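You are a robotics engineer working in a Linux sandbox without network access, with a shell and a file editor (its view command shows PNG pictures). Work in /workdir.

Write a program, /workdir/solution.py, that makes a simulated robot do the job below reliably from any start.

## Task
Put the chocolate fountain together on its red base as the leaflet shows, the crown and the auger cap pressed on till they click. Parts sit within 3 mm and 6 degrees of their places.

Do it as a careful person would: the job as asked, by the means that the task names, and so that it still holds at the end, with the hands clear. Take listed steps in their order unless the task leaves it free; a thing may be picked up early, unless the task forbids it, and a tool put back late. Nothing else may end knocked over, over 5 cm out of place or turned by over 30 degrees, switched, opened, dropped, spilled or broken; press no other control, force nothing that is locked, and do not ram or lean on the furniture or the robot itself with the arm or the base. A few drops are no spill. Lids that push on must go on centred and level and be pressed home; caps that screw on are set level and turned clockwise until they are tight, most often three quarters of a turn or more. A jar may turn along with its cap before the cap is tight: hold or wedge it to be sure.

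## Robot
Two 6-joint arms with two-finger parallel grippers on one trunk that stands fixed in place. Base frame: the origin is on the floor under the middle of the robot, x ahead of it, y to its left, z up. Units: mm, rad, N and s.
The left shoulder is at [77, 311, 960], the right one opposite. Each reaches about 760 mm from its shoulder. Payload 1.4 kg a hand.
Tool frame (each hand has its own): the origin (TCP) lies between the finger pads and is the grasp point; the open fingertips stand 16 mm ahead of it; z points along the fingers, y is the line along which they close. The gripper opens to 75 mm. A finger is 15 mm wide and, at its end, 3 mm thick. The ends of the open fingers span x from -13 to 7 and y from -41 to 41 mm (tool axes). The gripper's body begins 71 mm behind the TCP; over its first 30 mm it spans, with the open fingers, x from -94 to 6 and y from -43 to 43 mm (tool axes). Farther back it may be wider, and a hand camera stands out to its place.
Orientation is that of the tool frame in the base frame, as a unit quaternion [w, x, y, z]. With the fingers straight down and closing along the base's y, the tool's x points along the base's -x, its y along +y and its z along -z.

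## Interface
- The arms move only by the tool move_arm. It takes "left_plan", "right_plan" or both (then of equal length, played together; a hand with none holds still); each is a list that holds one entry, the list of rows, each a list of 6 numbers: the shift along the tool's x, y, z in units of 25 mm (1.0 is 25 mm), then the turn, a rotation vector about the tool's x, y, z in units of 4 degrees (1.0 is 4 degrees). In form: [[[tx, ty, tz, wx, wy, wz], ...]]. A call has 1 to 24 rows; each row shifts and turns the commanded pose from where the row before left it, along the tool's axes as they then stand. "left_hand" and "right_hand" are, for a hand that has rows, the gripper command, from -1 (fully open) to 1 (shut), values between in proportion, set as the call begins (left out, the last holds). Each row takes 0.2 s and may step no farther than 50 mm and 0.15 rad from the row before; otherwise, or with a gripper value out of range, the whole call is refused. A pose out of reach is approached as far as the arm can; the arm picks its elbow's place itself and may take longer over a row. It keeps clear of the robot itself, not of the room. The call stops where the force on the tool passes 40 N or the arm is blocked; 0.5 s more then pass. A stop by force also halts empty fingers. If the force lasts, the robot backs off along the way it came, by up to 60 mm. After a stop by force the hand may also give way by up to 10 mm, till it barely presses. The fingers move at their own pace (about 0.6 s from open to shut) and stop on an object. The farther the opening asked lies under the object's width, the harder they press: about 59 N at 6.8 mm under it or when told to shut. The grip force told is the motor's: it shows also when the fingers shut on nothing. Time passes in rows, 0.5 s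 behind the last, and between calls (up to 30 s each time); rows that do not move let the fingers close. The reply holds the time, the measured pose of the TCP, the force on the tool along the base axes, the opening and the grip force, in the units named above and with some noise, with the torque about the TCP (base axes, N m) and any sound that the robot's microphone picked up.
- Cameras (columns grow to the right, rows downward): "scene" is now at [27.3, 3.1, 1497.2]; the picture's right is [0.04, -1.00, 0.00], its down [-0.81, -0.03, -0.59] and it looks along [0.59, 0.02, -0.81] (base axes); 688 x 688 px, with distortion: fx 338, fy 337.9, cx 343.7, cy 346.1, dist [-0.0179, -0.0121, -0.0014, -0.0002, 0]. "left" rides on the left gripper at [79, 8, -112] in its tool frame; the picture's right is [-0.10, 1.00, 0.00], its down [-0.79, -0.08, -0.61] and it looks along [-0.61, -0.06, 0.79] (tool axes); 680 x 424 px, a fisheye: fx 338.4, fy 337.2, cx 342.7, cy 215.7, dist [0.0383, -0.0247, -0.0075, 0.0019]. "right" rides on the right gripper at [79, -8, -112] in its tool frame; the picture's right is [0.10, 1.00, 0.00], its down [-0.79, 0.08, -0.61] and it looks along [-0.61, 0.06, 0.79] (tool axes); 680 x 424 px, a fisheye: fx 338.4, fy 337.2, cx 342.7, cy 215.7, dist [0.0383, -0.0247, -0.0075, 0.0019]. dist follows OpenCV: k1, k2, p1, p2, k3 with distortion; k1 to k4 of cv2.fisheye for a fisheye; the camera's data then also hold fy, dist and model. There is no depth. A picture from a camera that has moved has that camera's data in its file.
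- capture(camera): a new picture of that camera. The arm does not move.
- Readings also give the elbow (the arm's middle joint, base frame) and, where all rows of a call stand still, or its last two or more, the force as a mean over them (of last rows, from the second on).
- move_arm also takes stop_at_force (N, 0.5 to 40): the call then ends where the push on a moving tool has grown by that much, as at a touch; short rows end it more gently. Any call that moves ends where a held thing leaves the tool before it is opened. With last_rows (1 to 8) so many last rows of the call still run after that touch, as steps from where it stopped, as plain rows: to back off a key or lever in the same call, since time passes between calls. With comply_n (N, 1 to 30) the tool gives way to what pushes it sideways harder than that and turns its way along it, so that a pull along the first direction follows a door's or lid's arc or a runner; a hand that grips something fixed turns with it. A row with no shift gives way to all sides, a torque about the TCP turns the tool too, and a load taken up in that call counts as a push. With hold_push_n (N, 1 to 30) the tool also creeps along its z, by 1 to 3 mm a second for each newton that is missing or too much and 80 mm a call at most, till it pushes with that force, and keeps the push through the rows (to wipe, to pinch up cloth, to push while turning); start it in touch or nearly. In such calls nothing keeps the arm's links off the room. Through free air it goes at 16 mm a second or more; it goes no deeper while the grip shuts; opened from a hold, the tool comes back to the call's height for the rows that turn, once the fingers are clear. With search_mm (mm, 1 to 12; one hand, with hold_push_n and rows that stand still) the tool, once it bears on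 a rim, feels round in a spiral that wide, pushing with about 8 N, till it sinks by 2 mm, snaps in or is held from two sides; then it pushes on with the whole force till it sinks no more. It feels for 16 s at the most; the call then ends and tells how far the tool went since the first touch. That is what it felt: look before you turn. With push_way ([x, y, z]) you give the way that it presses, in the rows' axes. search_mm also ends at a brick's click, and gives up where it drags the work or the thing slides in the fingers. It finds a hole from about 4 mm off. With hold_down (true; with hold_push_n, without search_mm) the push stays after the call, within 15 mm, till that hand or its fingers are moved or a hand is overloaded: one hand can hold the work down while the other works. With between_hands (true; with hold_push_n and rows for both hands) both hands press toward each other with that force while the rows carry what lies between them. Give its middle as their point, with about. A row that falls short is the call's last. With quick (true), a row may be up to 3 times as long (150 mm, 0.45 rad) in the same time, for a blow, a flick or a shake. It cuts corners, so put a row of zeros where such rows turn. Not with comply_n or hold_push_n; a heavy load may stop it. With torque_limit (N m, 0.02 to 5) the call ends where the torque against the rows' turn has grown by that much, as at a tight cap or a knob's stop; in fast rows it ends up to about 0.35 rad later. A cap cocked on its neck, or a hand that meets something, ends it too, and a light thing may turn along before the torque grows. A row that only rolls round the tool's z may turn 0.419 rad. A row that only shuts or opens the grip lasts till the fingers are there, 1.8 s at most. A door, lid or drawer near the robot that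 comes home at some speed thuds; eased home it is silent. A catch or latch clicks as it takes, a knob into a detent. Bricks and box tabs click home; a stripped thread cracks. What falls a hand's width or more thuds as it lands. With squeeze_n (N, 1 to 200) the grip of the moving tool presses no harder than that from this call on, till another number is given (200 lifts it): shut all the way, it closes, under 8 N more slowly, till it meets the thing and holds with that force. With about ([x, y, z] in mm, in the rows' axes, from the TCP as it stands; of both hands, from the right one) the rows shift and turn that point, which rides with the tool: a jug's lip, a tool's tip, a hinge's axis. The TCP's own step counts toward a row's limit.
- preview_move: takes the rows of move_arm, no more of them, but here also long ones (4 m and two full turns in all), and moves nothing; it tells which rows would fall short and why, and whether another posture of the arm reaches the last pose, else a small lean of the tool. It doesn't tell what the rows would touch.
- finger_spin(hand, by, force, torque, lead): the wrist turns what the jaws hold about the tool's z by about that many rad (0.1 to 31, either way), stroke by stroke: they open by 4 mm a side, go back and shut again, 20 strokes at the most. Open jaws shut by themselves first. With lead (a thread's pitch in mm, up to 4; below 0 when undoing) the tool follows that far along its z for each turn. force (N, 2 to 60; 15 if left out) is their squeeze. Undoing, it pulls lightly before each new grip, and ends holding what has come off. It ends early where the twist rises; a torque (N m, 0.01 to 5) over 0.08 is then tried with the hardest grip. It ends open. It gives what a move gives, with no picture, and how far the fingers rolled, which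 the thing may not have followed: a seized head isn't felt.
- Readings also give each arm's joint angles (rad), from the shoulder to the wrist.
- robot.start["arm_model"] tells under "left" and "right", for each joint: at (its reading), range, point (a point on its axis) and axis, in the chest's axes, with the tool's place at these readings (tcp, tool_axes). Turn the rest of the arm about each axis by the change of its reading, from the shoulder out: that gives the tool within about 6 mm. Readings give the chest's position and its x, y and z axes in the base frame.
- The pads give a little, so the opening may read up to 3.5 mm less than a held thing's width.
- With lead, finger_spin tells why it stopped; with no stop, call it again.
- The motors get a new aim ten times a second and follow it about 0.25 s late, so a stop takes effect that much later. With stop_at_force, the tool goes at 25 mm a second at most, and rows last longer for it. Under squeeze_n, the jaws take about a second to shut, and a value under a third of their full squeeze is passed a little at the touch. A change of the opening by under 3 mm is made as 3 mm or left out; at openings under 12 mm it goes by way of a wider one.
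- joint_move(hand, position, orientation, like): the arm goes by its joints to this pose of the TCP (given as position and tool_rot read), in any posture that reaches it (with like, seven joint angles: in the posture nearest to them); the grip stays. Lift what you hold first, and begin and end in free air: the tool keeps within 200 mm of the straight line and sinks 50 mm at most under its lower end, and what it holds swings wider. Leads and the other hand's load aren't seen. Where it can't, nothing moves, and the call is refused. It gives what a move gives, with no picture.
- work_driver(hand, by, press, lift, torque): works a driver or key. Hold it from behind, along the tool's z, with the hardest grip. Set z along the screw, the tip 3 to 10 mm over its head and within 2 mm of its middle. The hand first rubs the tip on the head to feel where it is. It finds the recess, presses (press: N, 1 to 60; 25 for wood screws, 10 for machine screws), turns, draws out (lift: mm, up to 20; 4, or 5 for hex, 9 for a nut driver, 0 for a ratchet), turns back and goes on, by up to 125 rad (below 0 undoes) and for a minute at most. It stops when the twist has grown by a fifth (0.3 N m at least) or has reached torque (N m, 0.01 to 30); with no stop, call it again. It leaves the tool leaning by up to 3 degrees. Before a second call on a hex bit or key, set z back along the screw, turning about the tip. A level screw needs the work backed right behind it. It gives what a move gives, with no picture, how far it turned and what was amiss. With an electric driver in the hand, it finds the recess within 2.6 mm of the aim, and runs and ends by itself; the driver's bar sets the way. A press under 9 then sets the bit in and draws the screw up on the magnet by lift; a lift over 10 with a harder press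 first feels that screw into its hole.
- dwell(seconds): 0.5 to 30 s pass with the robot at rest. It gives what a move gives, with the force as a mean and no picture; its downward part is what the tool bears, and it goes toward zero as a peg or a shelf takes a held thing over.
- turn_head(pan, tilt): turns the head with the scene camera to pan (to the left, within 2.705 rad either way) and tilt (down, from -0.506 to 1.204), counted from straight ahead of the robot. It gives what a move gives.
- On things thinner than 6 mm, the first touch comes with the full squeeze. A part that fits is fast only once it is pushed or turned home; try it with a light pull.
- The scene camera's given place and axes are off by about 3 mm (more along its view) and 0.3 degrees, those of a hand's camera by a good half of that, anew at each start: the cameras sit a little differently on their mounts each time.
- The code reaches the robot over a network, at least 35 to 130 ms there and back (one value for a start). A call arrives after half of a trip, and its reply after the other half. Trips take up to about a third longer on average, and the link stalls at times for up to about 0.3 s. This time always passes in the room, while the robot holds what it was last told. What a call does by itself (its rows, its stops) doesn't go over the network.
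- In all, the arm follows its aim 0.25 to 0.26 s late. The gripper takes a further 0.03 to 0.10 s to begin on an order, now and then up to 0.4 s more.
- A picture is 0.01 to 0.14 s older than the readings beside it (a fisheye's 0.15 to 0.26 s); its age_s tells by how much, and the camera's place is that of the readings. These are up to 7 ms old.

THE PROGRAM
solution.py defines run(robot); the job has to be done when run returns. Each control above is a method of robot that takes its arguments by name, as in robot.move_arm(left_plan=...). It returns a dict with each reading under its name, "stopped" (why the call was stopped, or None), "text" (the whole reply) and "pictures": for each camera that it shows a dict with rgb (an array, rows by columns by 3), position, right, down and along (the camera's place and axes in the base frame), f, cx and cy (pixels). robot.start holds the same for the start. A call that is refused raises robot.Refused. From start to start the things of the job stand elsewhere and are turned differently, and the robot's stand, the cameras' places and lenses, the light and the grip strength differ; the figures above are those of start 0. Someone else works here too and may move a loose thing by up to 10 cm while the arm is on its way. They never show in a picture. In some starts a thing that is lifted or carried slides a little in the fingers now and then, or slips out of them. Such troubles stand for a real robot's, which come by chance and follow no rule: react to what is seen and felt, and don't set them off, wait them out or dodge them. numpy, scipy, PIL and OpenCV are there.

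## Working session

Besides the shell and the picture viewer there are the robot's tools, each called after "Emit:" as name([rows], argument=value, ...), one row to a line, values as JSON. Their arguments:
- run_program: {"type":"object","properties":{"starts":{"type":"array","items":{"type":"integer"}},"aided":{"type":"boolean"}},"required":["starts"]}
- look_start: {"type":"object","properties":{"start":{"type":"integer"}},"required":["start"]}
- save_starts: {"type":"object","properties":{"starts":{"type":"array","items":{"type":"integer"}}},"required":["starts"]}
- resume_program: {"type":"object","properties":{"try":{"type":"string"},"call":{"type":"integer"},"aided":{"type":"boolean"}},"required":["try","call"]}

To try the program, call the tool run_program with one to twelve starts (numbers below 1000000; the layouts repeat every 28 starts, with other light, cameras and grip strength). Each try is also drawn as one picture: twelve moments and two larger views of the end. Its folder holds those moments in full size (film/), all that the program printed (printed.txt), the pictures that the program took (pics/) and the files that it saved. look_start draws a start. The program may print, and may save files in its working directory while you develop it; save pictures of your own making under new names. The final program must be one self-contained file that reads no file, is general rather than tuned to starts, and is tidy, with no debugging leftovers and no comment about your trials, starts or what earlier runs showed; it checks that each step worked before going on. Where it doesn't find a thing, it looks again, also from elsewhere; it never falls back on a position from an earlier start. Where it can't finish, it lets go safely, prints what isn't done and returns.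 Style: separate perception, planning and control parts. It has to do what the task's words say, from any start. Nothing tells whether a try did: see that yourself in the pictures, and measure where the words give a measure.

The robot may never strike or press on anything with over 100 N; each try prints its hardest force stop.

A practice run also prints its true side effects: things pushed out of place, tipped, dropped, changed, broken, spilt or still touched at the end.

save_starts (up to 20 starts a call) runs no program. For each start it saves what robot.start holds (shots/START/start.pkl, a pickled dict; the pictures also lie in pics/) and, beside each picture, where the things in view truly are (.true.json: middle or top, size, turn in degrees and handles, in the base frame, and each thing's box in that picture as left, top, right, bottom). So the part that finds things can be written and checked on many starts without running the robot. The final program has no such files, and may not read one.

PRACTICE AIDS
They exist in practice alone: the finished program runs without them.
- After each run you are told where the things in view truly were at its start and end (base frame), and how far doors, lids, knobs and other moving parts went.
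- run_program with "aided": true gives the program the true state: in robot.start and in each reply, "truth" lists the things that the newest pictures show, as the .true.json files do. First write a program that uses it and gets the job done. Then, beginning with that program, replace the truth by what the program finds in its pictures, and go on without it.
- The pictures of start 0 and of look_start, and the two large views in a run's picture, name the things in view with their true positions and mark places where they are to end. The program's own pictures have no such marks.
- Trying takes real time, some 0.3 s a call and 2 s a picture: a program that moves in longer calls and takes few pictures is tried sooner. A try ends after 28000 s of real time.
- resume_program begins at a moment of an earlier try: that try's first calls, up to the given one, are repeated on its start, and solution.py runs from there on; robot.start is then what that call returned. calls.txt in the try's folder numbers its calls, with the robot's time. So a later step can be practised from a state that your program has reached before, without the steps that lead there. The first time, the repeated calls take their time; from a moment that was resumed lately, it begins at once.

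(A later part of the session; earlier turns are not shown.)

Emit:
run_program(starts=[70,74,75,77,78,79,80,81,82,83,84,85])

```text
start 70: the program ran to its end; ended at 969 s after 721 calls; force stops 0; side effects: none; picture: runs/032_start70/film.png
truly, at the start (base frame, mm): fountain base middle [520.0, 90.0, 772.0], turned 94.0 degrees; fountain basin middle [547.0, 266.0, 745.0], turned -90.0 degrees; fountain auger middle [583.0, -141.0, 819.0], turned -80.0 degrees; fountain tower middle [457.0, -204.0, 797.0], turned 170.0 degrees; large tier middle [357.0, 285.0, 743.0], turned -160.0 degrees; tier spacer middle [299.0, 146.0, 738.0], turned -117.0 degrees; medium tier middle [467.0, -76.0, 743.0], turned -3.0 degrees; tier spacer middle [327.0, 65.0, 738.0], turned -146.0 degrees; small tier middle [345.0, -121.0, 743.0], turned 161.0 degrees; fountain crown middle [367.0, -14.0, 742.0], turned 81.0 degrees; auger cap middle [582.0, -55.0, 742.0], turned -120.0 degrees; green tea towel middle [427.0, -408.0, 747.0], its own corners [[406.0, -319.0, 731.0], [365.0, -375.0, 731.0], [500.0, -487.0, 731.0], [525.0, -361.0, 732.0]], 27% lying open; pump spring middle [350.0, 433.0, 768.0], turned -90.0 degrees; pump plunger middle [460.0, 413.0, 774.0], turned -90.0 degrees; small parts board middle [350.0, 463.0, 742.0], turned -90.0 degrees; pump barrel middle [550.0, 412.0, 794.0], turned -90.0 degrees
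truly, at the end (base frame, mm): fountain base middle [520.0, 90.0, 772.0], turned 94.0 degrees; fountain basin middle [521.0, 91.0, 803.0], turned -169.0 degrees; fountain auger middle [520.0, 91.0, 881.0], turned -5.0 degrees; fountain tower middle [521.0, 91.0, 869.0], turned -175.0 degrees; large tier middle [521.0, 90.0, 849.0], turned -136.0 degrees; medium tier middle [521.0, 91.0, 880.0], turned 10.0 degrees; small tier middle [521.0, 91.0, 912.0], turned 179.0 degrees; fountain crown middle [521.0, 91.0, 938.0], turned 77.0 degrees; auger cap middle [520.0, 91.0, 961.0], turned -178.0 degrees; pump spring middle [350.0, 433.0, 768.0], turned -90.0 degrees; valve ball middle [350.0, 493.0, 749.0], turned -90.0 degrees; small parts board middle [350.0, 463.0, 742.0], turned -90.0 degrees; green tea towel middle [427.0, -408.0, 747.0], its own corners [[406.0, -319.0, 731.0], [365.0, -375.0, 731.0], [500.0, -487.0, 731.0], [525.0, -361.0, 732.0]], 27% lying open; pump plunger middle [460.0, 413.0, 774.0], turned -90.0 degrees; pump barrel middle [550.0, 412.0, 794.0], turned -90.0 degrees; sauce crock middle [460.0, 623.0, 782.0], turned -90.0 degrees
Trouble: the basin is not where it was
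All parts are mounted.
wall 1314 cpu 75

start 74: the program ran to its end; ended at 930 s after 724 calls; force stops 0; side effects: none; picture: runs/032_start74/film.png
truly, at the start (base frame, mm): fountain base middle [440.0, 64.0, 772.0], turned -90.0 degrees; fountain basin middle [490.0, 244.0, 745.0], turned -91.0 degrees; fountain auger middle [521.0, -66.0, 819.0], turned -62.0 degrees; fountain tower middle [462.0, -184.0, 797.0], turned 72.0 degrees; large tier middle [322.0, 305.0, 743.0], turned -165.0 degrees; tier spacer middle [294.0, 111.0, 738.0], turned 59.0 degrees; medium tier middle [415.0, -89.0, 743.0], turned -98.0 degrees; tier spacer middle [292.0, 4.0, 738.0], turned -89.0 degrees; small tier middle [282.0, -177.0, 743.0], turned 143.0 degrees; fountain crown middle [274.0, -74.0, 742.0], turned -66.0 degrees; auger cap middle [549.0, 31.0, 742.0], turned -55.0 degrees; peg stand middle [521.0, -66.0, 741.0], turned -62.0 degrees; pump spring middle [300.0, 433.0, 768.0], turned -90.0 degrees; pump plunger middle [410.0, 413.0, 774.0], turned -90.0 degrees; pump barrel middle [500.0, 412.0, 794.0], turned -90.0 degrees; small parts board middle [300.0, 463.0, 742.0], turned -90.0 degrees
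truly, at the end (base frame, mm): fountain base middle [440.0, 64.0, 772.0], turned -90.0 degrees; fountain basin middle [441.0, 64.0, 803.0], turned -146.0 degrees; fountain auger middle [440.0, 64.0, 881.0], turned -63.0 degrees; fountain tower middle [441.0, 65.0, 869.0], turned 87.0 degrees; large tier middle [440.0, 64.0, 849.0], turned -163.0 degrees; medium tier middle [440.0, 64.0, 880.0], turned -121.0 degrees; small tier middle [441.0, 64.0, 911.0], turned 172.0 degrees; fountain crown middle [441.0, 65.0, 938.0], turned -31.0 degrees; auger cap middle [440.0, 64.0, 961.0], turned -38.0 degrees; pump spring middle [300.0, 433.0, 768.0], turned -90.0 degrees; valve ball middle [300.0, 493.0, 749.0], turned -90.0 degrees; pump plunger middle [410.0, 413.0, 774.0], turned -90.0 degrees; green tea towel middle [377.0, -408.0, 747.0], its own corners [[356.0, -319.0, 731.0], [315.0, -375.0, 731.0], [450.0, -487.0, 731.0], [475.0, -361.0, 732.0]], 27% lying open; small parts board middle [300.0, 463.0, 742.0], turned -90.0 degrees; pump barrel middle [500.0, 412.0, 794.0], turned -90.0 degrees; spout head middle [438.0, 497.0, 747.0], turned -90.0 degrees
All parts are mounted.
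wall 1321 cpu 90

start 75: the program ran to its end; ended at 940 s after 702 calls; force stops 0; side effects: none; picture: runs/032_start75/film.png
truly, at the start (base frame, mm): fountain base middle [494.0, 42.0, 772.0], turned -94.0 degrees; fountain basin middle [521.0, 224.0, 745.0], turned -89.0 degrees; fountain auger middle [573.0, -236.0, 819.0], turned -93.0 degrees; fountain tower middle [326.0, -203.0, 797.0], turned 94.0 degrees; large tier middle [342.0, 213.0, 743.0], turned 174.0 degrees; tier spacer middle [304.0, 14.0, 738.0], turned -132.0 degrees; medium tier middle [500.0, -110.0, 743.0], turned -91.0 degrees; tier spacer middle [312.0, 105.0, 738.0], turned -175.0 degrees; small tier middle [426.0, -232.0, 743.0], turned -7.0 degrees; fountain crown middle [394.0, -78.0, 742.0], turned -177.0 degrees; auger cap middle [598.0, -51.0, 742.0], turned 175.0 degrees; pump spring middle [350.0, 383.0, 768.0], turned -90.0 degrees; peg stand middle [573.0, -236.0, 741.0], turned -93.0 degrees; green tea towel middle [427.0, -458.0, 747.0], its own corners [[406.0, -369.0, 731.0], [365.0, -425.0, 731.0], [500.0, -537.0, 731.0], [525.0, -411.0, 732.0]], 27% lying open; pump plunger middle [460.0, 363.0, 774.0], turned -90.0 degrees; small parts board middle [350.0, 413.0, 742.0], turned -90.0 degrees
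truly, at the end (base frame, mm): fountain base middle [494.0, 42.0, 772.0], turned -94.0 degrees; fountain basin middle [494.0, 43.0, 803.0], turned -125.0 degrees; fountain auger middle [494.0, 42.0, 881.0], turned -52.0 degrees; fountain tower middle [495.0, 43.0, 869.0], turned 119.0 degrees; large tier middle [495.0, 42.0, 849.0], turned 175.0 degrees; medium tier middle [494.0, 43.0, 880.0], turned -149.0 degrees; small tier middle [494.0, 43.0, 912.0], turned -7.0 degrees; fountain crown middle [495.0, 43.0, 938.0], turned 147.0 degrees; auger cap middle [494.0, 42.0, 961.0], turned -160.0 degrees; pump spring middle [350.0, 383.0, 768.0], turned -90.0 degrees; valve ball middle [350.0, 443.0, 749.0], turned -90.0 degrees; small parts board middle [350.0, 413.0, 742.0], turned -90.0 degrees; green tea towel middle [427.0, -458.0, 747.0], its own corners [[406.0, -369.0, 731.0], [365.0, -425.0, 731.0], [500.0, -537.0, 731.0], [525.0, -411.0, 732.0]], 27% lying open; pump plunger middle [460.0, 363.0, 774.0], turned -90.0 degrees; sauce crock middle [460.0, 573.0, 782.0], turned -90.0 degrees; spout head middle [488.0, 447.0, 747.0], turned -90.0 degrees
Trouble: the right arm stopped short: stopped in row 4 (right hand): the held thing left the tool; the commanded pose is now the measured one
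All parts are mounted.
wall 1295 cpu 75

start 77: the program ran to its end; ended at 986 s after 748 calls; force stops 0; side effects: none; picture: runs/032_start77/film.png
truly, at the start (base frame, mm): fountain base middle [398.0, 39.0, 772.0], turned -86.0 degrees; fountain basin middle [430.0, 229.0, 745.0], turned -92.0 degrees; fountain auger middle [527.0, -222.0, 819.0], turned -94.0 degrees; fountain tower middle [416.0, -241.0, 797.0], turned 100.0 degrees; large tier middle [236.0, 188.0, 743.0], turned -174.0 degrees; tier spacer middle [227.0, 300.0, 738.0], turned 140.0 degrees; medium tier middle [382.0, -143.0, 743.0], turned -162.0 degrees; tier spacer middle [260.0, -49.0, 738.0], turned 107.0 degrees; small tier middle [254.0, -254.0, 743.0], turned 15.0 degrees; fountain crown middle [275.0, 44.0, 742.0], turned 79.0 degrees; auger cap middle [230.0, -184.0, 742.0], turned 9.0 degrees; green tea towel middle [327.0, -458.0, 747.0], its own corners [[306.0, -369.0, 731.0], [265.0, -425.0, 731.0], [400.0, -537.0, 731.0], [425.0, -411.0, 732.0]], 27% lying open; peg stand middle [527.0, -222.0, 741.0], turned -94.0 degrees; orange napkin middle [550.0, -431.0, 748.0], its own corners [[585.0, -424.0, 731.0], [628.0, -464.0, 738.0], [615.0, -472.0, 734.0], [469.0, -329.0, 731.0]], 23% lying open; leaflet middle [639.0, 37.0, 863.0], turned -89.0 degrees; pump plunger middle [360.0, 363.0, 774.0], turned -90.0 degrees
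truly, at the end (base frame, mm): fountain base middle [398.0, 39.0, 772.0], turned -86.0 degrees; fountain basin middle [399.0, 39.0, 803.0], turned -87.0 degrees; fountain auger middle [398.0, 40.0, 881.0], turned -82.0 degrees; fountain tower middle [399.0, 39.0, 869.0], turned 114.0 degrees; large tier middle [399.0, 39.0, 849.0], turned 144.0 degrees; medium tier middle [399.0, 39.0, 880.0], turned -175.0 degrees; small tier middle [399.0, 39.0, 912.0], turned 93.0 degrees; fountain crown middle [399.0, 39.0, 938.0], turned 19.0 degrees; auger cap middle [398.0, 40.0, 961.0], turned 34.0 degrees; green tea towel middle [327.0, -458.0, 747.0], its own corners [[306.0, -369.0, 731.0], [265.0, -425.0, 731.0], [400.0, -537.0, 731.0], [425.0, -411.0, 732.0]], 27% lying open; pump spring middle [250.0, 383.0, 768.0], turned -90.0 degrees; pump plunger middle [360.0, 363.0, 774.0], turned -90.0 degrees; valve ball middle [250.0, 443.0, 749.0], turned -90.0 degrees; pump barrel middle [450.0, 362.0, 794.0], turned -90.0 degrees; sauce crock middle [360.0, 573.0, 782.0], turned -90.0 degrees; spout head middle [388.0, 447.0, 747.0], turned -90.0 degrees
All parts are mounted.
wall 1307 cpu 107

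start 78: the program ran to its end; ended at 913 s after 711 calls; force stops 0; side effects: none; picture: runs/032_start78/film.png
truly, at the start (base frame, mm): fountain base middle [417.0, 43.0, 772.0], turned -84.0 degrees; fountain basin middle [462.0, 239.0, 745.0], turned -92.0 degrees; fountain auger middle [544.0, -215.0, 819.0], turned -85.0 degrees; fountain tower middle [532.0, -122.0, 797.0], turned 52.0 degrees; large tier middle [276.0, 240.0, 743.0], turned 98.0 degrees; tier spacer middle [277.0, 85.0, 738.0], turned -176.0 degrees; medium tier middle [423.0, -122.0, 743.0], turned 114.0 degrees; tier spacer middle [238.0, -52.0, 738.0], turned -138.0 degrees; small tier middle [400.0, -280.0, 743.0], turned 12.0 degrees; fountain crown middle [281.0, -171.0, 742.0], turned -40.0 degrees; auger cap middle [558.0, 73.0, 742.0], turned 74.0 degrees; pump spring middle [300.0, 383.0, 768.0], turned -90.0 degrees; peg stand middle [544.0, -215.0, 741.0], turned -85.0 degrees; pump plunger middle [410.0, 363.0, 774.0], turned -90.0 degrees; pump barrel middle [500.0, 362.0, 794.0], turned -90.0 degrees; small parts board middle [300.0, 413.0, 742.0], turned -90.0 degrees
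truly, at the end (base frame, mm): fountain base middle [418.0, 43.0, 772.0], turned -84.0 degrees; fountain basin middle [418.0, 43.0, 803.0], turned -163.0 degrees; fountain auger middle [417.0, 43.0, 881.0], turned -38.0 degrees; fountain tower middle [418.0, 43.0, 869.0], turned 77.0 degrees; large tier middle [418.0, 43.0, 849.0], turned 81.0 degrees; medium tier middle [418.0, 43.0, 880.0], turned 120.0 degrees; small tier middle [418.0, 43.0, 912.0], turned 36.0 degrees; fountain crown middle [418.0, 43.0, 938.0], turned -10.0 degrees; auger cap middle [417.0, 43.0, 961.0], turned 62.0 degrees; pump spring middle [300.0, 383.0, 768.0], turned -90.0 degrees; valve ball middle [300.0, 443.0, 749.0], turned -90.0 degrees; green tea towel middle [377.0, -458.0, 747.0], its own corners [[356.0, -369.0, 731.0], [315.0, -425.0, 731.0], [450.0, -537.0, 731.0], [475.0, -411.0, 732.0]], 27% lying open; small parts board middle [300.0, 413.0, 742.0], turned -90.0 degrees; pump plunger middle [410.0, 363.0, 774.0], turned -90.0 degrees; sauce crock middle [410.0, 573.0, 782.0], turned -90.0 degrees; pump barrel middle [500.0, 362.0, 794.0], turned -90.0 degrees
All parts are mounted.
wall 1287 cpu 75

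start 79: the program ran to its end; ended at 874 s after 687 calls; force stops 0; side effects: none; picture: runs/032_start79/film.png
truly, at the start (base frame, mm): fountain base middle [458.0, 77.0, 772.0], turned -80.0 degrees; fountain basin middle [480.0, 267.0, 745.0], turned -90.0 degrees; fountain auger middle [524.0, -92.0, 819.0], turned -85.0 degrees; fountain tower middle [279.0, -131.0, 797.0], turned -133.0 degrees; large tier middle [301.0, 278.0, 743.0], turned -63.0 degrees; tier spacer middle [334.0, 38.0, 738.0], turned 72.0 degrees; medium tier middle [433.0, -122.0, 743.0], turned 89.0 degrees; tier spacer middle [287.0, 104.0, 738.0], turned -180.0 degrees; small tier middle [297.0, -221.0, 743.0], turned 109.0 degrees; fountain crown middle [283.0, -44.0, 742.0], turned -79.0 degrees; auger cap middle [575.0, -191.0, 742.0], turned 177.0 degrees; green tea towel middle [377.0, -408.0, 747.0], its own corners [[356.0, -319.0, 731.0], [315.0, -375.0, 731.0], [450.0, -487.0, 731.0], [475.0, -361.0, 732.0]], 27% lying open; peg stand middle [524.0, -92.0, 741.0], turned -85.0 degrees; orange napkin middle [600.0, -381.0, 748.0], its own corners [[635.0, -374.0, 731.0], [678.0, -414.0, 738.0], [665.0, -422.0, 734.0], [519.0, -279.0, 731.0]], 23% lying open; pump spring middle [300.0, 433.0, 768.0], turned -90.0 degrees; pump plunger middle [410.0, 413.0, 774.0], turned -90.0 degrees
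truly, at the end (base frame, mm): fountain base middle [459.0, 77.0, 772.0], turned -80.0 degrees; fountain basin middle [459.0, 78.0, 803.0], turned 175.0 degrees; fountain auger middle [458.0, 77.0, 881.0], turned -87.0 degrees; fountain tower middle [460.0, 78.0, 869.0], turned -94.0 degrees; large tier middle [460.0, 79.0, 849.0], turned -65.0 degrees; medium tier middle [460.0, 78.0, 880.0], turned 99.0 degrees; small tier middle [459.0, 78.0, 912.0], turned 132.0 degrees; fountain crown middle [460.0, 78.0, 938.0], turned -44.0 degrees; auger cap middle [458.0, 77.0, 961.0], turned -105.0 degrees; pump spring middle [300.0, 433.0, 768.0], turned -90.0 degrees; valve ball middle [300.0, 493.0, 749.0], turned -90.0 degrees; pump plunger middle [410.0, 413.0, 774.0], turned -90.0 degrees; green tea towel middle [377.0, -408.0, 747.0], its own corners [[356.0, -319.0, 731.0], [315.0, -375.0, 731.0], [450.0, -487.0, 731.0], [475.0, -361.0, 732.0]], 27% lying open; small parts board middle [300.0, 463.0, 742.0], turned -90.0 degrees; pump barrel middle [500.0, 412.0, 794.0], turned -90.0 degrees; spout head middle [438.0, 497.0, 747.0], turned -90.0 degrees
Trouble: the medium tier is not where it was
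All parts are mounted.
wall 1275 cpu 79

start 80: the program ran to its end; ended at 862 s after 666 calls; force stops 0; side effects: none; picture: runs/032_start80/film.png
truly, at the start (base frame, mm): fountain base middle [440.0, -17.0, 772.0], turned -90.0 degrees; fountain basin middle [452.0, 179.0, 745.0], turned -89.0 degrees; fountain auger middle [553.0, -216.0, 819.0], turned -96.0 degrees; fountain tower middle [445.0, -314.0, 797.0], turned -15.0 degrees; large tier middle [276.0, 156.0, 743.0], turned -111.0 degrees; tier spacer middle [327.0, 39.0, 738.0], turned -164.0 degrees; medium tier middle [444.0, -163.0, 743.0], turned -175.0 degrees; tier spacer middle [282.0, -59.0, 738.0], turned -101.0 degrees; small tier middle [357.0, -276.0, 743.0], turned -178.0 degrees; fountain crown middle [293.0, -142.0, 742.0], turned -96.0 degrees; auger cap middle [489.0, -247.0, 742.0], turned 153.0 degrees; peg stand middle [553.0, -216.0, 741.0], turned -96.0 degrees; green tea towel middle [377.0, -508.0, 747.0], its own corners [[356.0, -419.0, 731.0], [315.0, -475.0, 731.0], [450.0, -587.0, 731.0], [475.0, -461.0, 732.0]], 27% lying open; pump spring middle [300.0, 333.0, 768.0], turned -90.0 degrees; pump plunger middle [410.0, 313.0, 774.0], turned -90.0 degrees; small parts board middle [300.0, 363.0, 742.0], turned -90.0 degrees
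truly, at the end (base frame, mm): fountain base middle [440.0, -18.0, 772.0], turned -90.0 degrees; fountain basin middle [440.0, -18.0, 803.0], turned -78.0 degrees; fountain auger middle [440.0, -18.0, 881.0], turned -55.0 degrees; large tier middle [441.0, -17.0, 849.0], turned -141.0 degrees; medium tier middle [440.0, -17.0, 880.0], turned 153.0 degrees; small tier middle [440.0, -18.0, 912.0], turned 171.0 degrees; fountain crown middle [440.0, -18.0, 938.0], turned -84.0 degrees; auger cap middle [440.0, -18.0, 961.0], turned -147.0 degrees; sauce crock middle [410.0, 523.0, 782.0], turned -90.0 degrees; valve ball middle [300.0, 393.0, 749.0], turned -90.0 degrees; pump spring middle [300.0, 333.0, 768.0], turned -90.0 degrees; green tea towel middle [377.0, -508.0, 747.0], its own corners [[356.0, -419.0, 731.0], [315.0, -475.0, 731.0], [450.0, -587.0, 731.0], [475.0, -461.0, 732.0]], 27% lying open; small parts board middle [300.0, 363.0, 742.0], turned -90.0 degrees; pump plunger middle [410.0, 313.0, 774.0], turned -90.0 degrees; spout head middle [438.0, 397.0, 747.0], turned -90.0 degrees; pump barrel middle [500.0, 312.0, 794.0], turned -90.0 degrees
All parts are mounted.
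wall 1184 cpu 79

start 81: the program ran to its end; ended at 939 s after 688 calls; force stops 0; side effects: none; picture: runs/032_start81/film.png
truly, at the start (base frame, mm): fountain base middle [494.0, -18.0, 772.0], turned -109.0 degrees; fountain basin middle [567.0, 182.0, 745.0], turned -80.0 degrees; fountain auger middle [558.0, -280.0, 819.0], turned -69.0 degrees; fountain tower middle [643.0, -82.0, 797.0], turned -176.0 degrees; large tier middle [390.0, 159.0, 743.0], turned -98.0 degrees; tier spacer middle [319.0, 34.0, 738.0], turned -132.0 degrees; medium tier middle [476.0, -171.0, 743.0], turned -91.0 degrees; tier spacer middle [343.0, -52.0, 738.0], turned 29.0 degrees; small tier middle [348.0, -274.0, 743.0], turned 157.0 degrees; fountain crown middle [368.0, -178.0, 742.0], turned -67.0 degrees; auger cap middle [468.0, -283.0, 742.0], turned -144.0 degrees; peg stand middle [558.0, -280.0, 741.0], turned -69.0 degrees; green tea towel middle [477.0, -508.0, 747.0], its own corners [[456.0, -419.0, 731.0], [415.0, -475.0, 731.0], [550.0, -587.0, 731.0], [575.0, -461.0, 732.0]], 27% lying open; pump spring middle [400.0, 333.0, 768.0], turned -90.0 degrees; small parts board middle [400.0, 363.0, 742.0], turned -90.0 degrees; pump plunger middle [510.0, 313.0, 774.0], turned -90.0 degrees
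truly, at the end (base frame, mm): fountain base middle [494.0, -18.0, 772.0], turned -109.0 degrees; fountain basin middle [495.0, -19.0, 803.0], turned -122.0 degrees; fountain auger middle [494.0, -18.0, 881.0], turned -10.0 degrees; fountain tower middle [495.0, -18.0, 869.0], turned 177.0 degrees; large tier middle [495.0, -17.0, 849.0], turned -83.0 degrees; medium tier middle [495.0, -18.0, 880.0], turned -112.0 degrees; small tier middle [495.0, -18.0, 912.0], turned 179.0 degrees; fountain crown middle [495.0, -18.0, 938.0], turned -80.0 degrees; auger cap middle [494.0, -18.0, 961.0], turned -21.0 degrees; valve ball middle [400.0, 393.0, 749.0], turned -90.0 degrees; pump spring middle [400.0, 333.0, 768.0], turned -90.0 degrees; small parts board middle [400.0, 363.0, 742.0], turned -90.0 degrees; sauce crock middle [510.0, 523.0, 782.0], turned -90.0 degrees; green tea towel middle [477.0, -508.0, 747.0], its own corners [[456.0, -419.0, 731.0], [415.0, -475.0, 731.0], [550.0, -587.0, 731.0], [575.0, -461.0, 732.0]], 27% lying open; pump plunger middle [510.0, 313.0, 774.0], turned -90.0 degrees; spout head middle [538.0, 397.0, 747.0], turned -90.0 degrees
All parts are mounted.
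wall 1269 cpu 73

start 82: the program ran to its end; ended at 884 s after 689 calls; force stops 0; side effects: none; picture: runs/032_start82/film.png
truly, at the start (base frame, mm): fountain base middle [503.0, -19.0, 772.0], turned 178.0 degrees; fountain basin middle [483.0, 172.0, 745.0], turned -98.0 degrees; fountain auger middle [516.0, -152.0, 819.0], turned -127.0 degrees; fountain tower middle [466.0, -286.0, 797.0], turned 14.0 degrees; large tier middle [301.0, 168.0, 743.0], turned -155.0 degrees; tier spacer middle [287.0, 21.0, 738.0], turned -163.0 degrees; medium tier middle [379.0, -176.0, 743.0], turned -165.0 degrees; tier spacer middle [323.0, -65.0, 738.0], turned -107.0 degrees; small tier middle [368.0, 21.0, 743.0], turned -82.0 degrees; fountain crown middle [372.0, -284.0, 742.0], turned 137.0 degrees; auger cap middle [644.0, -289.0, 742.0], turned 118.0 degrees; peg stand middle [516.0, -152.0, 741.0], turned -127.0 degrees; pump spring middle [350.0, 333.0, 768.0], turned -90.0 degrees; pump plunger middle [460.0, 313.0, 774.0], turned -90.0 degrees; small parts board middle [350.0, 363.0, 742.0], turned -90.0 degrees; pump barrel middle [550.0, 312.0, 794.0], turned -90.0 degrees
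truly, at the end (base frame, mm): fountain base middle [503.0, -19.0, 772.0], turned 178.0 degrees; fountain basin middle [504.0, -19.0, 803.0], turned -91.0 degrees; fountain tower middle [504.0, -19.0, 869.0], turned 94.0 degrees; large tier middle [504.0, -19.0, 849.0], turned -166.0 degrees; medium tier middle [504.0, -20.0, 880.0], turned -159.0 degrees; small tier middle [504.0, -19.0, 912.0], turned -71.0 degrees; fountain crown middle [504.0, -19.0, 938.0], turned 131.0 degrees; auger cap middle [503.0, -19.0, 961.0], turned -163.0 degrees; valve ball middle [350.0, 393.0, 749.0], turned -90.0 degrees; pump spring middle [350.0, 333.0, 768.0], turned -90.0 degrees; sauce crock middle [460.0, 523.0, 782.0], turned -90.0 degrees; small parts board middle [350.0, 363.0, 742.0], turned -90.0 degrees; green tea towel middle [427.0, -508.0, 747.0], its own corners [[406.0, -419.0, 731.0], [365.0, -475.0, 731.0], [500.0, -587.0, 731.0], [525.0, -461.0, 732.0]], 27% lying open; pump plunger middle [460.0, 313.0, 774.0], turned -90.0 degrees; spout head middle [488.0, 397.0, 747.0], turned -90.0 degrees; pump barrel middle [550.0, 312.0, 794.0], turned -90.0 degrees
All parts are mounted.
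wall 1265 cpu 73

start 83: the program ran to its end; ended at 887 s after 694 calls; force stops 0; side effects: none; picture: runs/032_start83/film.png
truly, at the start (base frame, mm): fountain base middle [459.0, 82.0, 772.0], turned -109.0 degrees; fountain basin middle [529.0, 273.0, 745.0], turned -90.0 degrees; fountain auger middle [634.0, -155.0, 819.0], turned -76.0 degrees; fountain tower middle [519.0, -233.0, 797.0], turned 150.0 degrees; large tier middle [362.0, 303.0, 743.0], turned -1.0 degrees; tier spacer middle [314.0, 78.0, 738.0], turned 92.0 degrees; medium tier middle [486.0, -74.0, 743.0], turned -87.0 degrees; tier spacer middle [264.0, -91.0, 738.0], turned -38.0 degrees; small tier middle [363.0, -193.0, 743.0], turned -46.0 degrees; fountain crown middle [356.0, -89.0, 742.0], turned 104.0 degrees; auger cap middle [562.0, -143.0, 742.0], turned 105.0 degrees; green tea towel middle [427.0, -408.0, 747.0], its own corners [[406.0, -319.0, 731.0], [365.0, -375.0, 731.0], [500.0, -487.0, 731.0], [525.0, -361.0, 732.0]], 27% lying open; peg stand middle [634.0, -155.0, 741.0], turned -76.0 degrees; orange napkin middle [650.0, -381.0, 748.0], its own corners [[685.0, -374.0, 731.0], [728.0, -414.0, 738.0], [715.0, -422.0, 734.0], [569.0, -279.0, 731.0]], 23% lying open; pump spring middle [350.0, 433.0, 768.0], turned -90.0 degrees; pump plunger middle [460.0, 413.0, 774.0], turned -90.0 degrees
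truly, at the end (base frame, mm): fountain base middle [459.0, 82.0, 772.0], turned -109.0 degrees; fountain basin middle [459.0, 82.0, 803.0], turned -144.0 degrees; fountain auger middle [459.0, 81.0, 881.0], turned -24.0 degrees; fountain tower middle [459.0, 82.0, 869.0], turned 163.0 degrees; large tier middle [459.0, 83.0, 849.0], turned -7.0 degrees; medium tier middle [459.0, 82.0, 880.0], turned -101.0 degrees; small tier middle [459.0, 82.0, 911.0], turned -28.0 degrees; fountain crown middle [459.0, 82.0, 938.0], turned 111.0 degrees; auger cap middle [460.0, 80.0, 961.0], turned 68.0 degrees; pump spring middle [350.0, 433.0, 768.0], turned -90.0 degrees; valve ball middle [350.0, 493.0, 749.0], turned -90.0 degrees; small parts board middle [350.0, 463.0, 742.0], turned -90.0 degrees; green tea towel middle [427.0, -408.0, 747.0], its own corners [[406.0, -319.0, 731.0], [365.0, -375.0, 731.0], [500.0, -487.0, 731.0], [525.0, -361.0, 732.0]], 27% lying open; pump plunger middle [460.0, 413.0, 774.0], turned -90.0 degrees; pump barrel middle [550.0, 412.0, 794.0], turned -90.0 degrees; sauce crock middle [460.0, 623.0, 782.0], turned -90.0 degrees
All parts are mounted.
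wall 1223 cpu 72

start 84: the program ran to its end; ended at 861 s after 680 calls; force stops 0; side effects: none; picture: runs/032_start84/film.png
truly, at the start (base frame, mm): fountain base middle [582.0, 61.0, 772.0], turned -101.0 degrees; fountain basin middle [559.0, 255.0, 745.0], turned -88.0 degrees; fountain auger middle [600.0, -78.0, 819.0], turned -84.0 degrees; fountain tower middle [480.0, -79.0, 797.0], turned 113.0 degrees; large tier middle [377.0, 243.0, 743.0], turned 34.0 degrees; tier spacer middle [404.0, 116.0, 738.0], turned -105.0 degrees; medium tier middle [545.0, -193.0, 743.0], turned -179.0 degrees; tier spacer middle [338.0, -17.0, 738.0], turned 156.0 degrees; small tier middle [335.0, -162.0, 743.0], turned -55.0 degrees; fountain crown middle [442.0, -188.0, 742.0], turned 10.0 degrees; auger cap middle [428.0, -13.0, 742.0], turned -23.0 degrees; pump spring middle [400.0, 433.0, 768.0], turned -90.0 degrees; pump plunger middle [510.0, 413.0, 774.0], turned -90.0 degrees; green tea towel middle [477.0, -408.0, 747.0], its own corners [[456.0, -319.0, 731.0], [415.0, -375.0, 731.0], [550.0, -487.0, 731.0], [575.0, -361.0, 732.0]], 27% lying open; small parts board middle [400.0, 463.0, 742.0], turned -90.0 degrees; peg stand middle [600.0, -78.0, 741.0], turned -84.0 degrees
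truly, at the end (base frame, mm): fountain base middle [583.0, 61.0, 772.0], turned -101.0 degrees; fountain basin middle [583.0, 62.0, 803.0], turned -160.0 degrees; fountain auger middle [583.0, 61.0, 881.0], turned -87.0 degrees; fountain tower middle [583.0, 62.0, 869.0], turned 120.0 degrees; large tier middle [583.0, 62.0, 849.0], turned 9.0 degrees; medium tier middle [583.0, 61.0, 880.0], turned -173.0 degrees; small tier middle [583.0, 61.0, 912.0], turned -31.0 degrees; fountain crown middle [583.0, 62.0, 938.0], turned -2.0 degrees; auger cap middle [583.0, 61.0, 961.0], turned -53.0 degrees; pump spring middle [400.0, 433.0, 768.0], turned -90.0 degrees; valve ball middle [400.0, 493.0, 749.0], turned -90.0 degrees; small parts board middle [400.0, 463.0, 742.0], turned -90.0 degrees; green tea towel middle [477.0, -408.0, 747.0], its own corners [[456.0, -319.0, 731.0], [415.0, -375.0, 731.0], [550.0, -487.0, 731.0], [575.0, -361.0, 732.0]], 27% lying open; pump plunger middle [510.0, 413.0, 774.0], turned -90.0 degrees; sauce crock middle [510.0, 623.0, 782.0], turned -90.0 degrees; pump barrel middle [600.0, 412.0, 794.0], turned -90.0 degrees
All parts are mounted.
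wall 1193 cpu 66

start 85: the program ran to its end; ended at 972 s after 759 calls; force stops 0; side effects: none; picture: runs/032_start85/film.png
truly, at the start (base frame, mm): fountain base middle [502.0, 25.0, 772.0], turned -86.0 degrees; fountain basin middle [575.0, 226.0, 745.0], turned -82.0 degrees; fountain auger middle [605.0, -213.0, 819.0], turned -119.0 degrees; fountain tower middle [529.0, -245.0, 797.0], turned -2.0 degrees; large tier middle [392.0, 224.0, 743.0], turned 147.0 degrees; tier spacer middle [323.0, 100.0, 738.0], turned 22.0 degrees; medium tier middle [499.0, -133.0, 743.0], turned -91.0 degrees; tier spacer middle [385.0, -3.0, 738.0], turned -90.0 degrees; small tier middle [366.0, -193.0, 743.0], turned 174.0 degrees; fountain crown middle [360.0, -92.0, 742.0], turned 106.0 degrees; auger cap middle [617.0, -19.0, 742.0], turned -55.0 degrees; green tea towel middle [477.0, -458.0, 747.0], its own corners [[456.0, -369.0, 731.0], [415.0, -425.0, 731.0], [550.0, -537.0, 731.0], [575.0, -411.0, 732.0]], 27% lying open; pump spring middle [400.0, 383.0, 768.0], turned -90.0 degrees; pump plunger middle [510.0, 363.0, 774.0], turned -90.0 degrees; small parts board middle [400.0, 413.0, 742.0], turned -90.0 degrees; valve ball middle [400.0, 443.0, 749.0], turned -90.0 degrees
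truly, at the end (base frame, mm): fountain base middle [502.0, 25.0, 772.0], turned -86.0 degrees; fountain basin middle [502.0, 26.0, 803.0], turned -107.0 degrees; fountain auger middle [502.0, 26.0, 881.0], turned -79.0 degrees; fountain tower middle [502.0, 26.0, 869.0], turned 40.0 degrees; large tier middle [502.0, 25.0, 849.0], turned 165.0 degrees; medium tier middle [502.0, 26.0, 880.0], turned -133.0 degrees; small tier middle [502.0, 25.0, 911.0], turned -179.0 degrees; fountain crown middle [502.0, 26.0, 938.0], turned 101.0 degrees; auger cap middle [502.0, 26.0, 961.0], turned -132.0 degrees; pump spring middle [400.0, 383.0, 768.0], turned -90.0 degrees; valve ball middle [400.0, 443.0, 749.0], turned -90.0 degrees; small parts board middle [400.0, 413.0, 742.0], turned -90.0 degrees; green tea towel middle [477.0, -458.0, 747.0], its own corners [[456.0, -369.0, 731.0], [415.0, -425.0, 731.0], [550.0, -537.0, 731.0], [575.0, -411.0, 732.0]], 27% lying open; pump plunger middle [510.0, 363.0, 774.0], turned -90.0 degrees; sauce crock middle [510.0, 573.0, 782.0], turned -90.0 degrees; spout head middle [538.0, 447.0, 747.0], turned -90.0 degrees
All parts are mounted.
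wall 1314 cpu 88
```

```bash
cd /workdir; ls; cat /tmp/sim_base.txt | tail -30; echo ----; cat /tmp/sim_part.txt | tail -30; ps aux | grep t_sim | head
```

```text
build.sh
dev
pics
runs
shots
solution.py
src
start0
26
('026_start57', 113, 'base') 1 [] 0.5 [539.  47.] [('cap', array([ 79., -64.]))]
('031_start75', 207, 'base') 1 [] 0.5 [556.  40.] [('cap', array([ 34., -86.]))]
dead ends 2 of 78
----
26
('031_start75', 7, 'part') 1 ['moved cap'] 0.5 [486.  47.] [('cap', array([104., -42.]))]
agent    10182  0.0  0.0   7696  2860 ?        S    15:53   0:00 timeout 3000 python t_sim.py part 0 3
agent    10450  0.0  0.0   4320  2640 ?        S    16:02   0:00 grep t_sim
```

```bash
cd /workdir; wc -l src/*.py; cat build.sh; cat dev/sum.sh; cat dev/wrap.py | head -80
```

```text
    91 src/0_head.py
   263 src/1_models.py
   502 src/2_perception.py
   225 src/3_finding.py
   387 src/4_planning.py
   304 src/5_control.py
   296 src/6_job.py
  2068 total
#!/bin/bash
cd /workdir; cat src/[0-8]_*.py > solution.py; [ "$1" = dev ] && cat dev/wrap.py >> solution.py; python3 -c "import ast;ast.parse(open('solution.py').read())"; wc -l solution.py
#!/bin/bash
# sum.sh run-prefix : the key lines of each try
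for d in /workdir/runs/$1*; do echo "== $(basename $d)"; grep -E "TROUBLE|REGRIP|NOT |RELAY|!!|Traceback|Error|sunk False|FOUND" $d/trace.txt | tail -n +2 | grep -v "heard: snap'\]\|FOUND stn [-0-9,]*$\|TROUBLE in send" | sed 's/TROUBLE in/T:/; s/move_arm stopped in//' | awk '!s[substr($0,index($0," "))]++' | cut -c1-${2:-100}; done


# ---- dev only: record and trace
import pickle as _pk, time as _tm, traceback as _tb, os as _os
np.set_printoptions(suppress=True,precision=1,linewidth=220)
_T=[None]; _CNT=[0]
def trace(*a):
    print('[%d]'%_CNT[0],*a,file=_T[0],flush=True)
class _Rec:
    def __init__(s,r):
        s._r=r; s.start=r.start; s.Refused=r.Refused; s.log=[('start',{},{k:v for k,v in r.start.items()})]
    def __getattr__(s,name):
        f=getattr(s._r,name)
        def g(**kw):
            _CNT[0]+=1
            rep=f(**kw); d={k:v for k,v in rep.items() if k!='pictures'}
            d['pictures']={c:{k:v for k,v in p.items() if k!='rgb'} for c,p in (rep.get('pictures') or {}).items()}
            s.log.append((name,kw,d))
            extra=[l for l in rep['text'].split('\n') if not l.startswith(('left_','right_','time','chest','head','left j','right j','taken','every row'))]
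            if extra or rep.get('stopped'): trace('   !!',name,rep.get('stopped'),extra)
            return rep
        return g
def _hook(cls,name,before=None,after=None):
    f=getattr(cls,name,None)
    if f is None: return
    def g(self,*a,**k):
        if before: before(self,*a,**k)
        try: r=f(self,*a,**k)
        except Trouble as e:
            if not getattr(e,'seen',0): trace('TROUBLE in',name,':',e); e.seen=1
            raise
        except Exception as e:
            if not getattr(e,'seen',0): trace(_tb.format_exc()); print('BUG',repr(e)); e.seen=1
            raise
        if after: after(self,r,*a,**k)
        return r
    setattr(cls,name,g)
def _short(k): return {'large tier':'lar','medium tier':'med','small tier':'sml','basin':'bsn','stand':'stn'}.get(k,k[:3])
_FOCUS=set(); _ALL=[True]
def _obs(w,r,view): trace('   see',view.camera[:2],' '.join('%s%s:%.0f%s'%('' if f.good else '!',_short(p.kind),100*f.quality,'/s%.0f'%f.surprise if f.surprise>8 else '') for p,f in r.items() if _ALL[0] or view.camera=='scene' or p.kind in _FOCUS))
def _v(x,n=1): return ','.join('%.*f'%(n,v) for v in x)
def _lead(h): return (h.state.kinematics.tool(h.state.q+h.lead)-h.state.kinematics.tool(h.state.q))[:3,3]
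def _steer(h,r,line,drop,*a):
    seen=inverse(line())@h.world.pose(h.part)
    trace('  steer %.1f h=%.1f off %s ln %s stall %.1f lead %s F %s'%(drop,seen[2,3],_v(seen[:2,3]),_v(seen[:2,2]/DEG),h.stall,_v(_lead(h)),_v(h.state.force,0)))
def _insp(h,r,*a,**kw):
    k=h.world.held(h.part); trace('  held',_v(np.r_[k[:3,3],np.arctan2(-k[0,2],-k[2,2])/DEG]),'gap',h.state.gap,'at',_v(h.world.pose(h.part)[:3,3]))
def _shift(h,r,*a):
    if h.state.push or _PR[0]: trace('  push',h.state.push,'part',_v(h.world.pose(h.part)[:3,3]),'ln',_v(h.world.pose(h.part)[:2,2]/DEG),'lead',_v(_lead(h)),'F',_v(h.state.force))
_PR=[0]
def _focus(*kinds): _FOCUS.clear(); _FOCUS.update(kinds); _ALL[0]=False
def _stack(A,*a,**k):
    W=A.world
    trace('STACK base',_v(W.pose(A.base)[:3,3]),*['| %s %s %.1f'%(_short(p.kind),_v((inverse(A.plumb())@W.pose(p))[:3,3]),angle_between(W.pose(p)[:3,2],UP)/DEG) for p in A.stack[1:][-3:]],'t=%.0f'%(_tm.time()-_T0[0]))
_SNAP={}; _T0=[0]; _LAST={}
def _snap(w,view):
    key=lambda t: t if t is None or isinstance(t,str) else t.side if isinstance(t,ArmState) else id(t)
    _SNAP.setdefault(view.n,dict(camera=view.camera,mean=w.belief.mean.copy(),cov=w.belief.cov.astype(np.float64),blocks={key(k):v for k,v in w.belief.blocks.items()},
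        parts=[(id(p),p.kind,p.nominal.copy(),key(p.parent)) for p in w.parts],arms={s:{k:getattr(a,k) for k in('q','lag','weight','levers','push','leftover','gap','force')} for s,a in w.arms.items()}))
def _review(A,r,*a):
    new=[p for p in A.world.carried(None) if np.linalg.norm(A.world.pose(p)[:3,3]-_LAST.get(p,0))>4]
    _LAST.update({p:A.world.pose(p)[:3,3] for p in new})
    if new: trace('FOUND',*['%s %s'%(_short(p.kind),_v(A.world.pose(p)[:3,3],0)) for p in new])
    _SNAP['review',_CNT[0]]=A.planner.clutter.heights.astype(np.int16)
    class V: n='after%d'%_CNT[0]; camera=''
    _snap(A.world,V); _SNAP[V.n]['taken']=np.packbits(A.planner.clutter.taken)
def install():
    _hook(ArmState,'read',after=lambda s,r,rep:setattr(s,'force',np.array(rep[s.side+'_force'])))
    _hook(Clutter,'__init__',after=lambda s,r,c,h,*a:setattr(s,'heights',h))
    _hook(Eyes,'picture',after=lambda s,r,c:setattr(r,'n',_CNT[0]))
    _hook(World,'observe',before=_snap,after=_obs)
    _hook(Arm,'travel',after=lambda s,r,*a,**k: trace(' travel',s.side,_v(s.pose[:3,3],0),'yaw %.0f tilt %.0f'%(heading(s.pose)/DEG,angle_between(s.pose[:3,2],-UP)/DEG)))
    _hook(Arm,'grip',after=lambda s,r,o,**k: trace(' grip',s.side,o,'gap',s.state.gap,'at',_v(s.pose[:3,3]),'lead',_v(_lead(s))))
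    for n in ('reach','send','park'): _hook(Arm,n)
    _hook(Arm,'shift',after=_shift); _hook(Arm,'press',before=lambda *a:_PR.__setitem__(0,1),after=lambda *a:_PR.__setitem__(0,0))
    _hook(Hand,'steer',after=_steer); _hook(Hand,'inspect',after=_insp); _hook(Hand,'aim_at')
    _hook(Assembly,'review',before=lambda *a,**k:_ALL.__setitem__(0,True),after=_review)
    _hook(Hand,'pick',before=lambda h,t:_focus(t.part.kind) or trace('PICK',t.part.kind,_v(h.world.pose(t.part)[:3,3],0),t.side,'tilt %.0f yaw %.0f cost %.1f'%(t.tilt/DEG,t.yaw/DEG,t.cost),'' if t.stopover is None else 'RELAY to '+_v(t.stopover,0)))
    _hook(Assembly,'mount',before=lambda A,h:_focus(A.step.kind,*A.step.gates) or trace('MOUNT',A.step.kind),after=_stack)
    _hook(Assembly,'set_down',before=lambda *a:trace('SETDOWN')); _hook(Assembly,'advance'); _hook(Assembly,'withdraw',before=lambda A,h:trace('WITHDRAW',h.side,h.state.gap))
```

```bash
cd /workdir/dev; ./sum.sh 032 110 | head -80
```

```text
== 032_start70
[30] T: aim_at : the basin is not where it was
[33] FOUND bsn 495,293,730
[688] REGRIP 2.7,-0.6
== 032_start74
[27] PICK cap 546,31,730 left tilt 20 yaw -48 cost 4.6 RELAY to 352,-160,730
[68] FOUND cap 352,-161,730
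== 032_start75
[381]    !!  row 4 (right hand): the held thing left the tool; the commanded pose is now the measured one ['st
[386] FOUND med 488,-109,730
== 032_start77
[27] PICK crown 276,44,730 right tilt 20 yaw 150 cost 3.7 RELAY to 280,-136,730
[68] FOUND cro 280,-135,730
[442] T: travel : the right arm finds no free path
[442] PICK spacer 228,301,730 right tilt 48 yaw 90 cost 4.8 RELAY to 472,-112,730
[442] PICK spacer 228,301,730 left tilt -30 yaw -48 cost 5.3 RELAY to 280,200,730
[482] FOUND spa 280,199,731
== 032_start78
== 032_start79
[341] T: aim_at : the medium tier is not where it was
[344] FOUND med 350,-120,730
== 032_start80
== 032_start81
[640] REGRIP 2.9,-0.5
== 032_start82
== 032_start83
== 032_start84
== 032_start85
[27] PICK cap 618,-21,730 right tilt 48 yaw 66 cost 5.5 RELAY to 424,128,730
[27] T: travel : the right arm finds no free path
[27] PICK cap 618,-21,730 right tilt 36 yaw 48 cost 6.3 RELAY to 448,-232,730
[67] FOUND cap 449,-233,730
```

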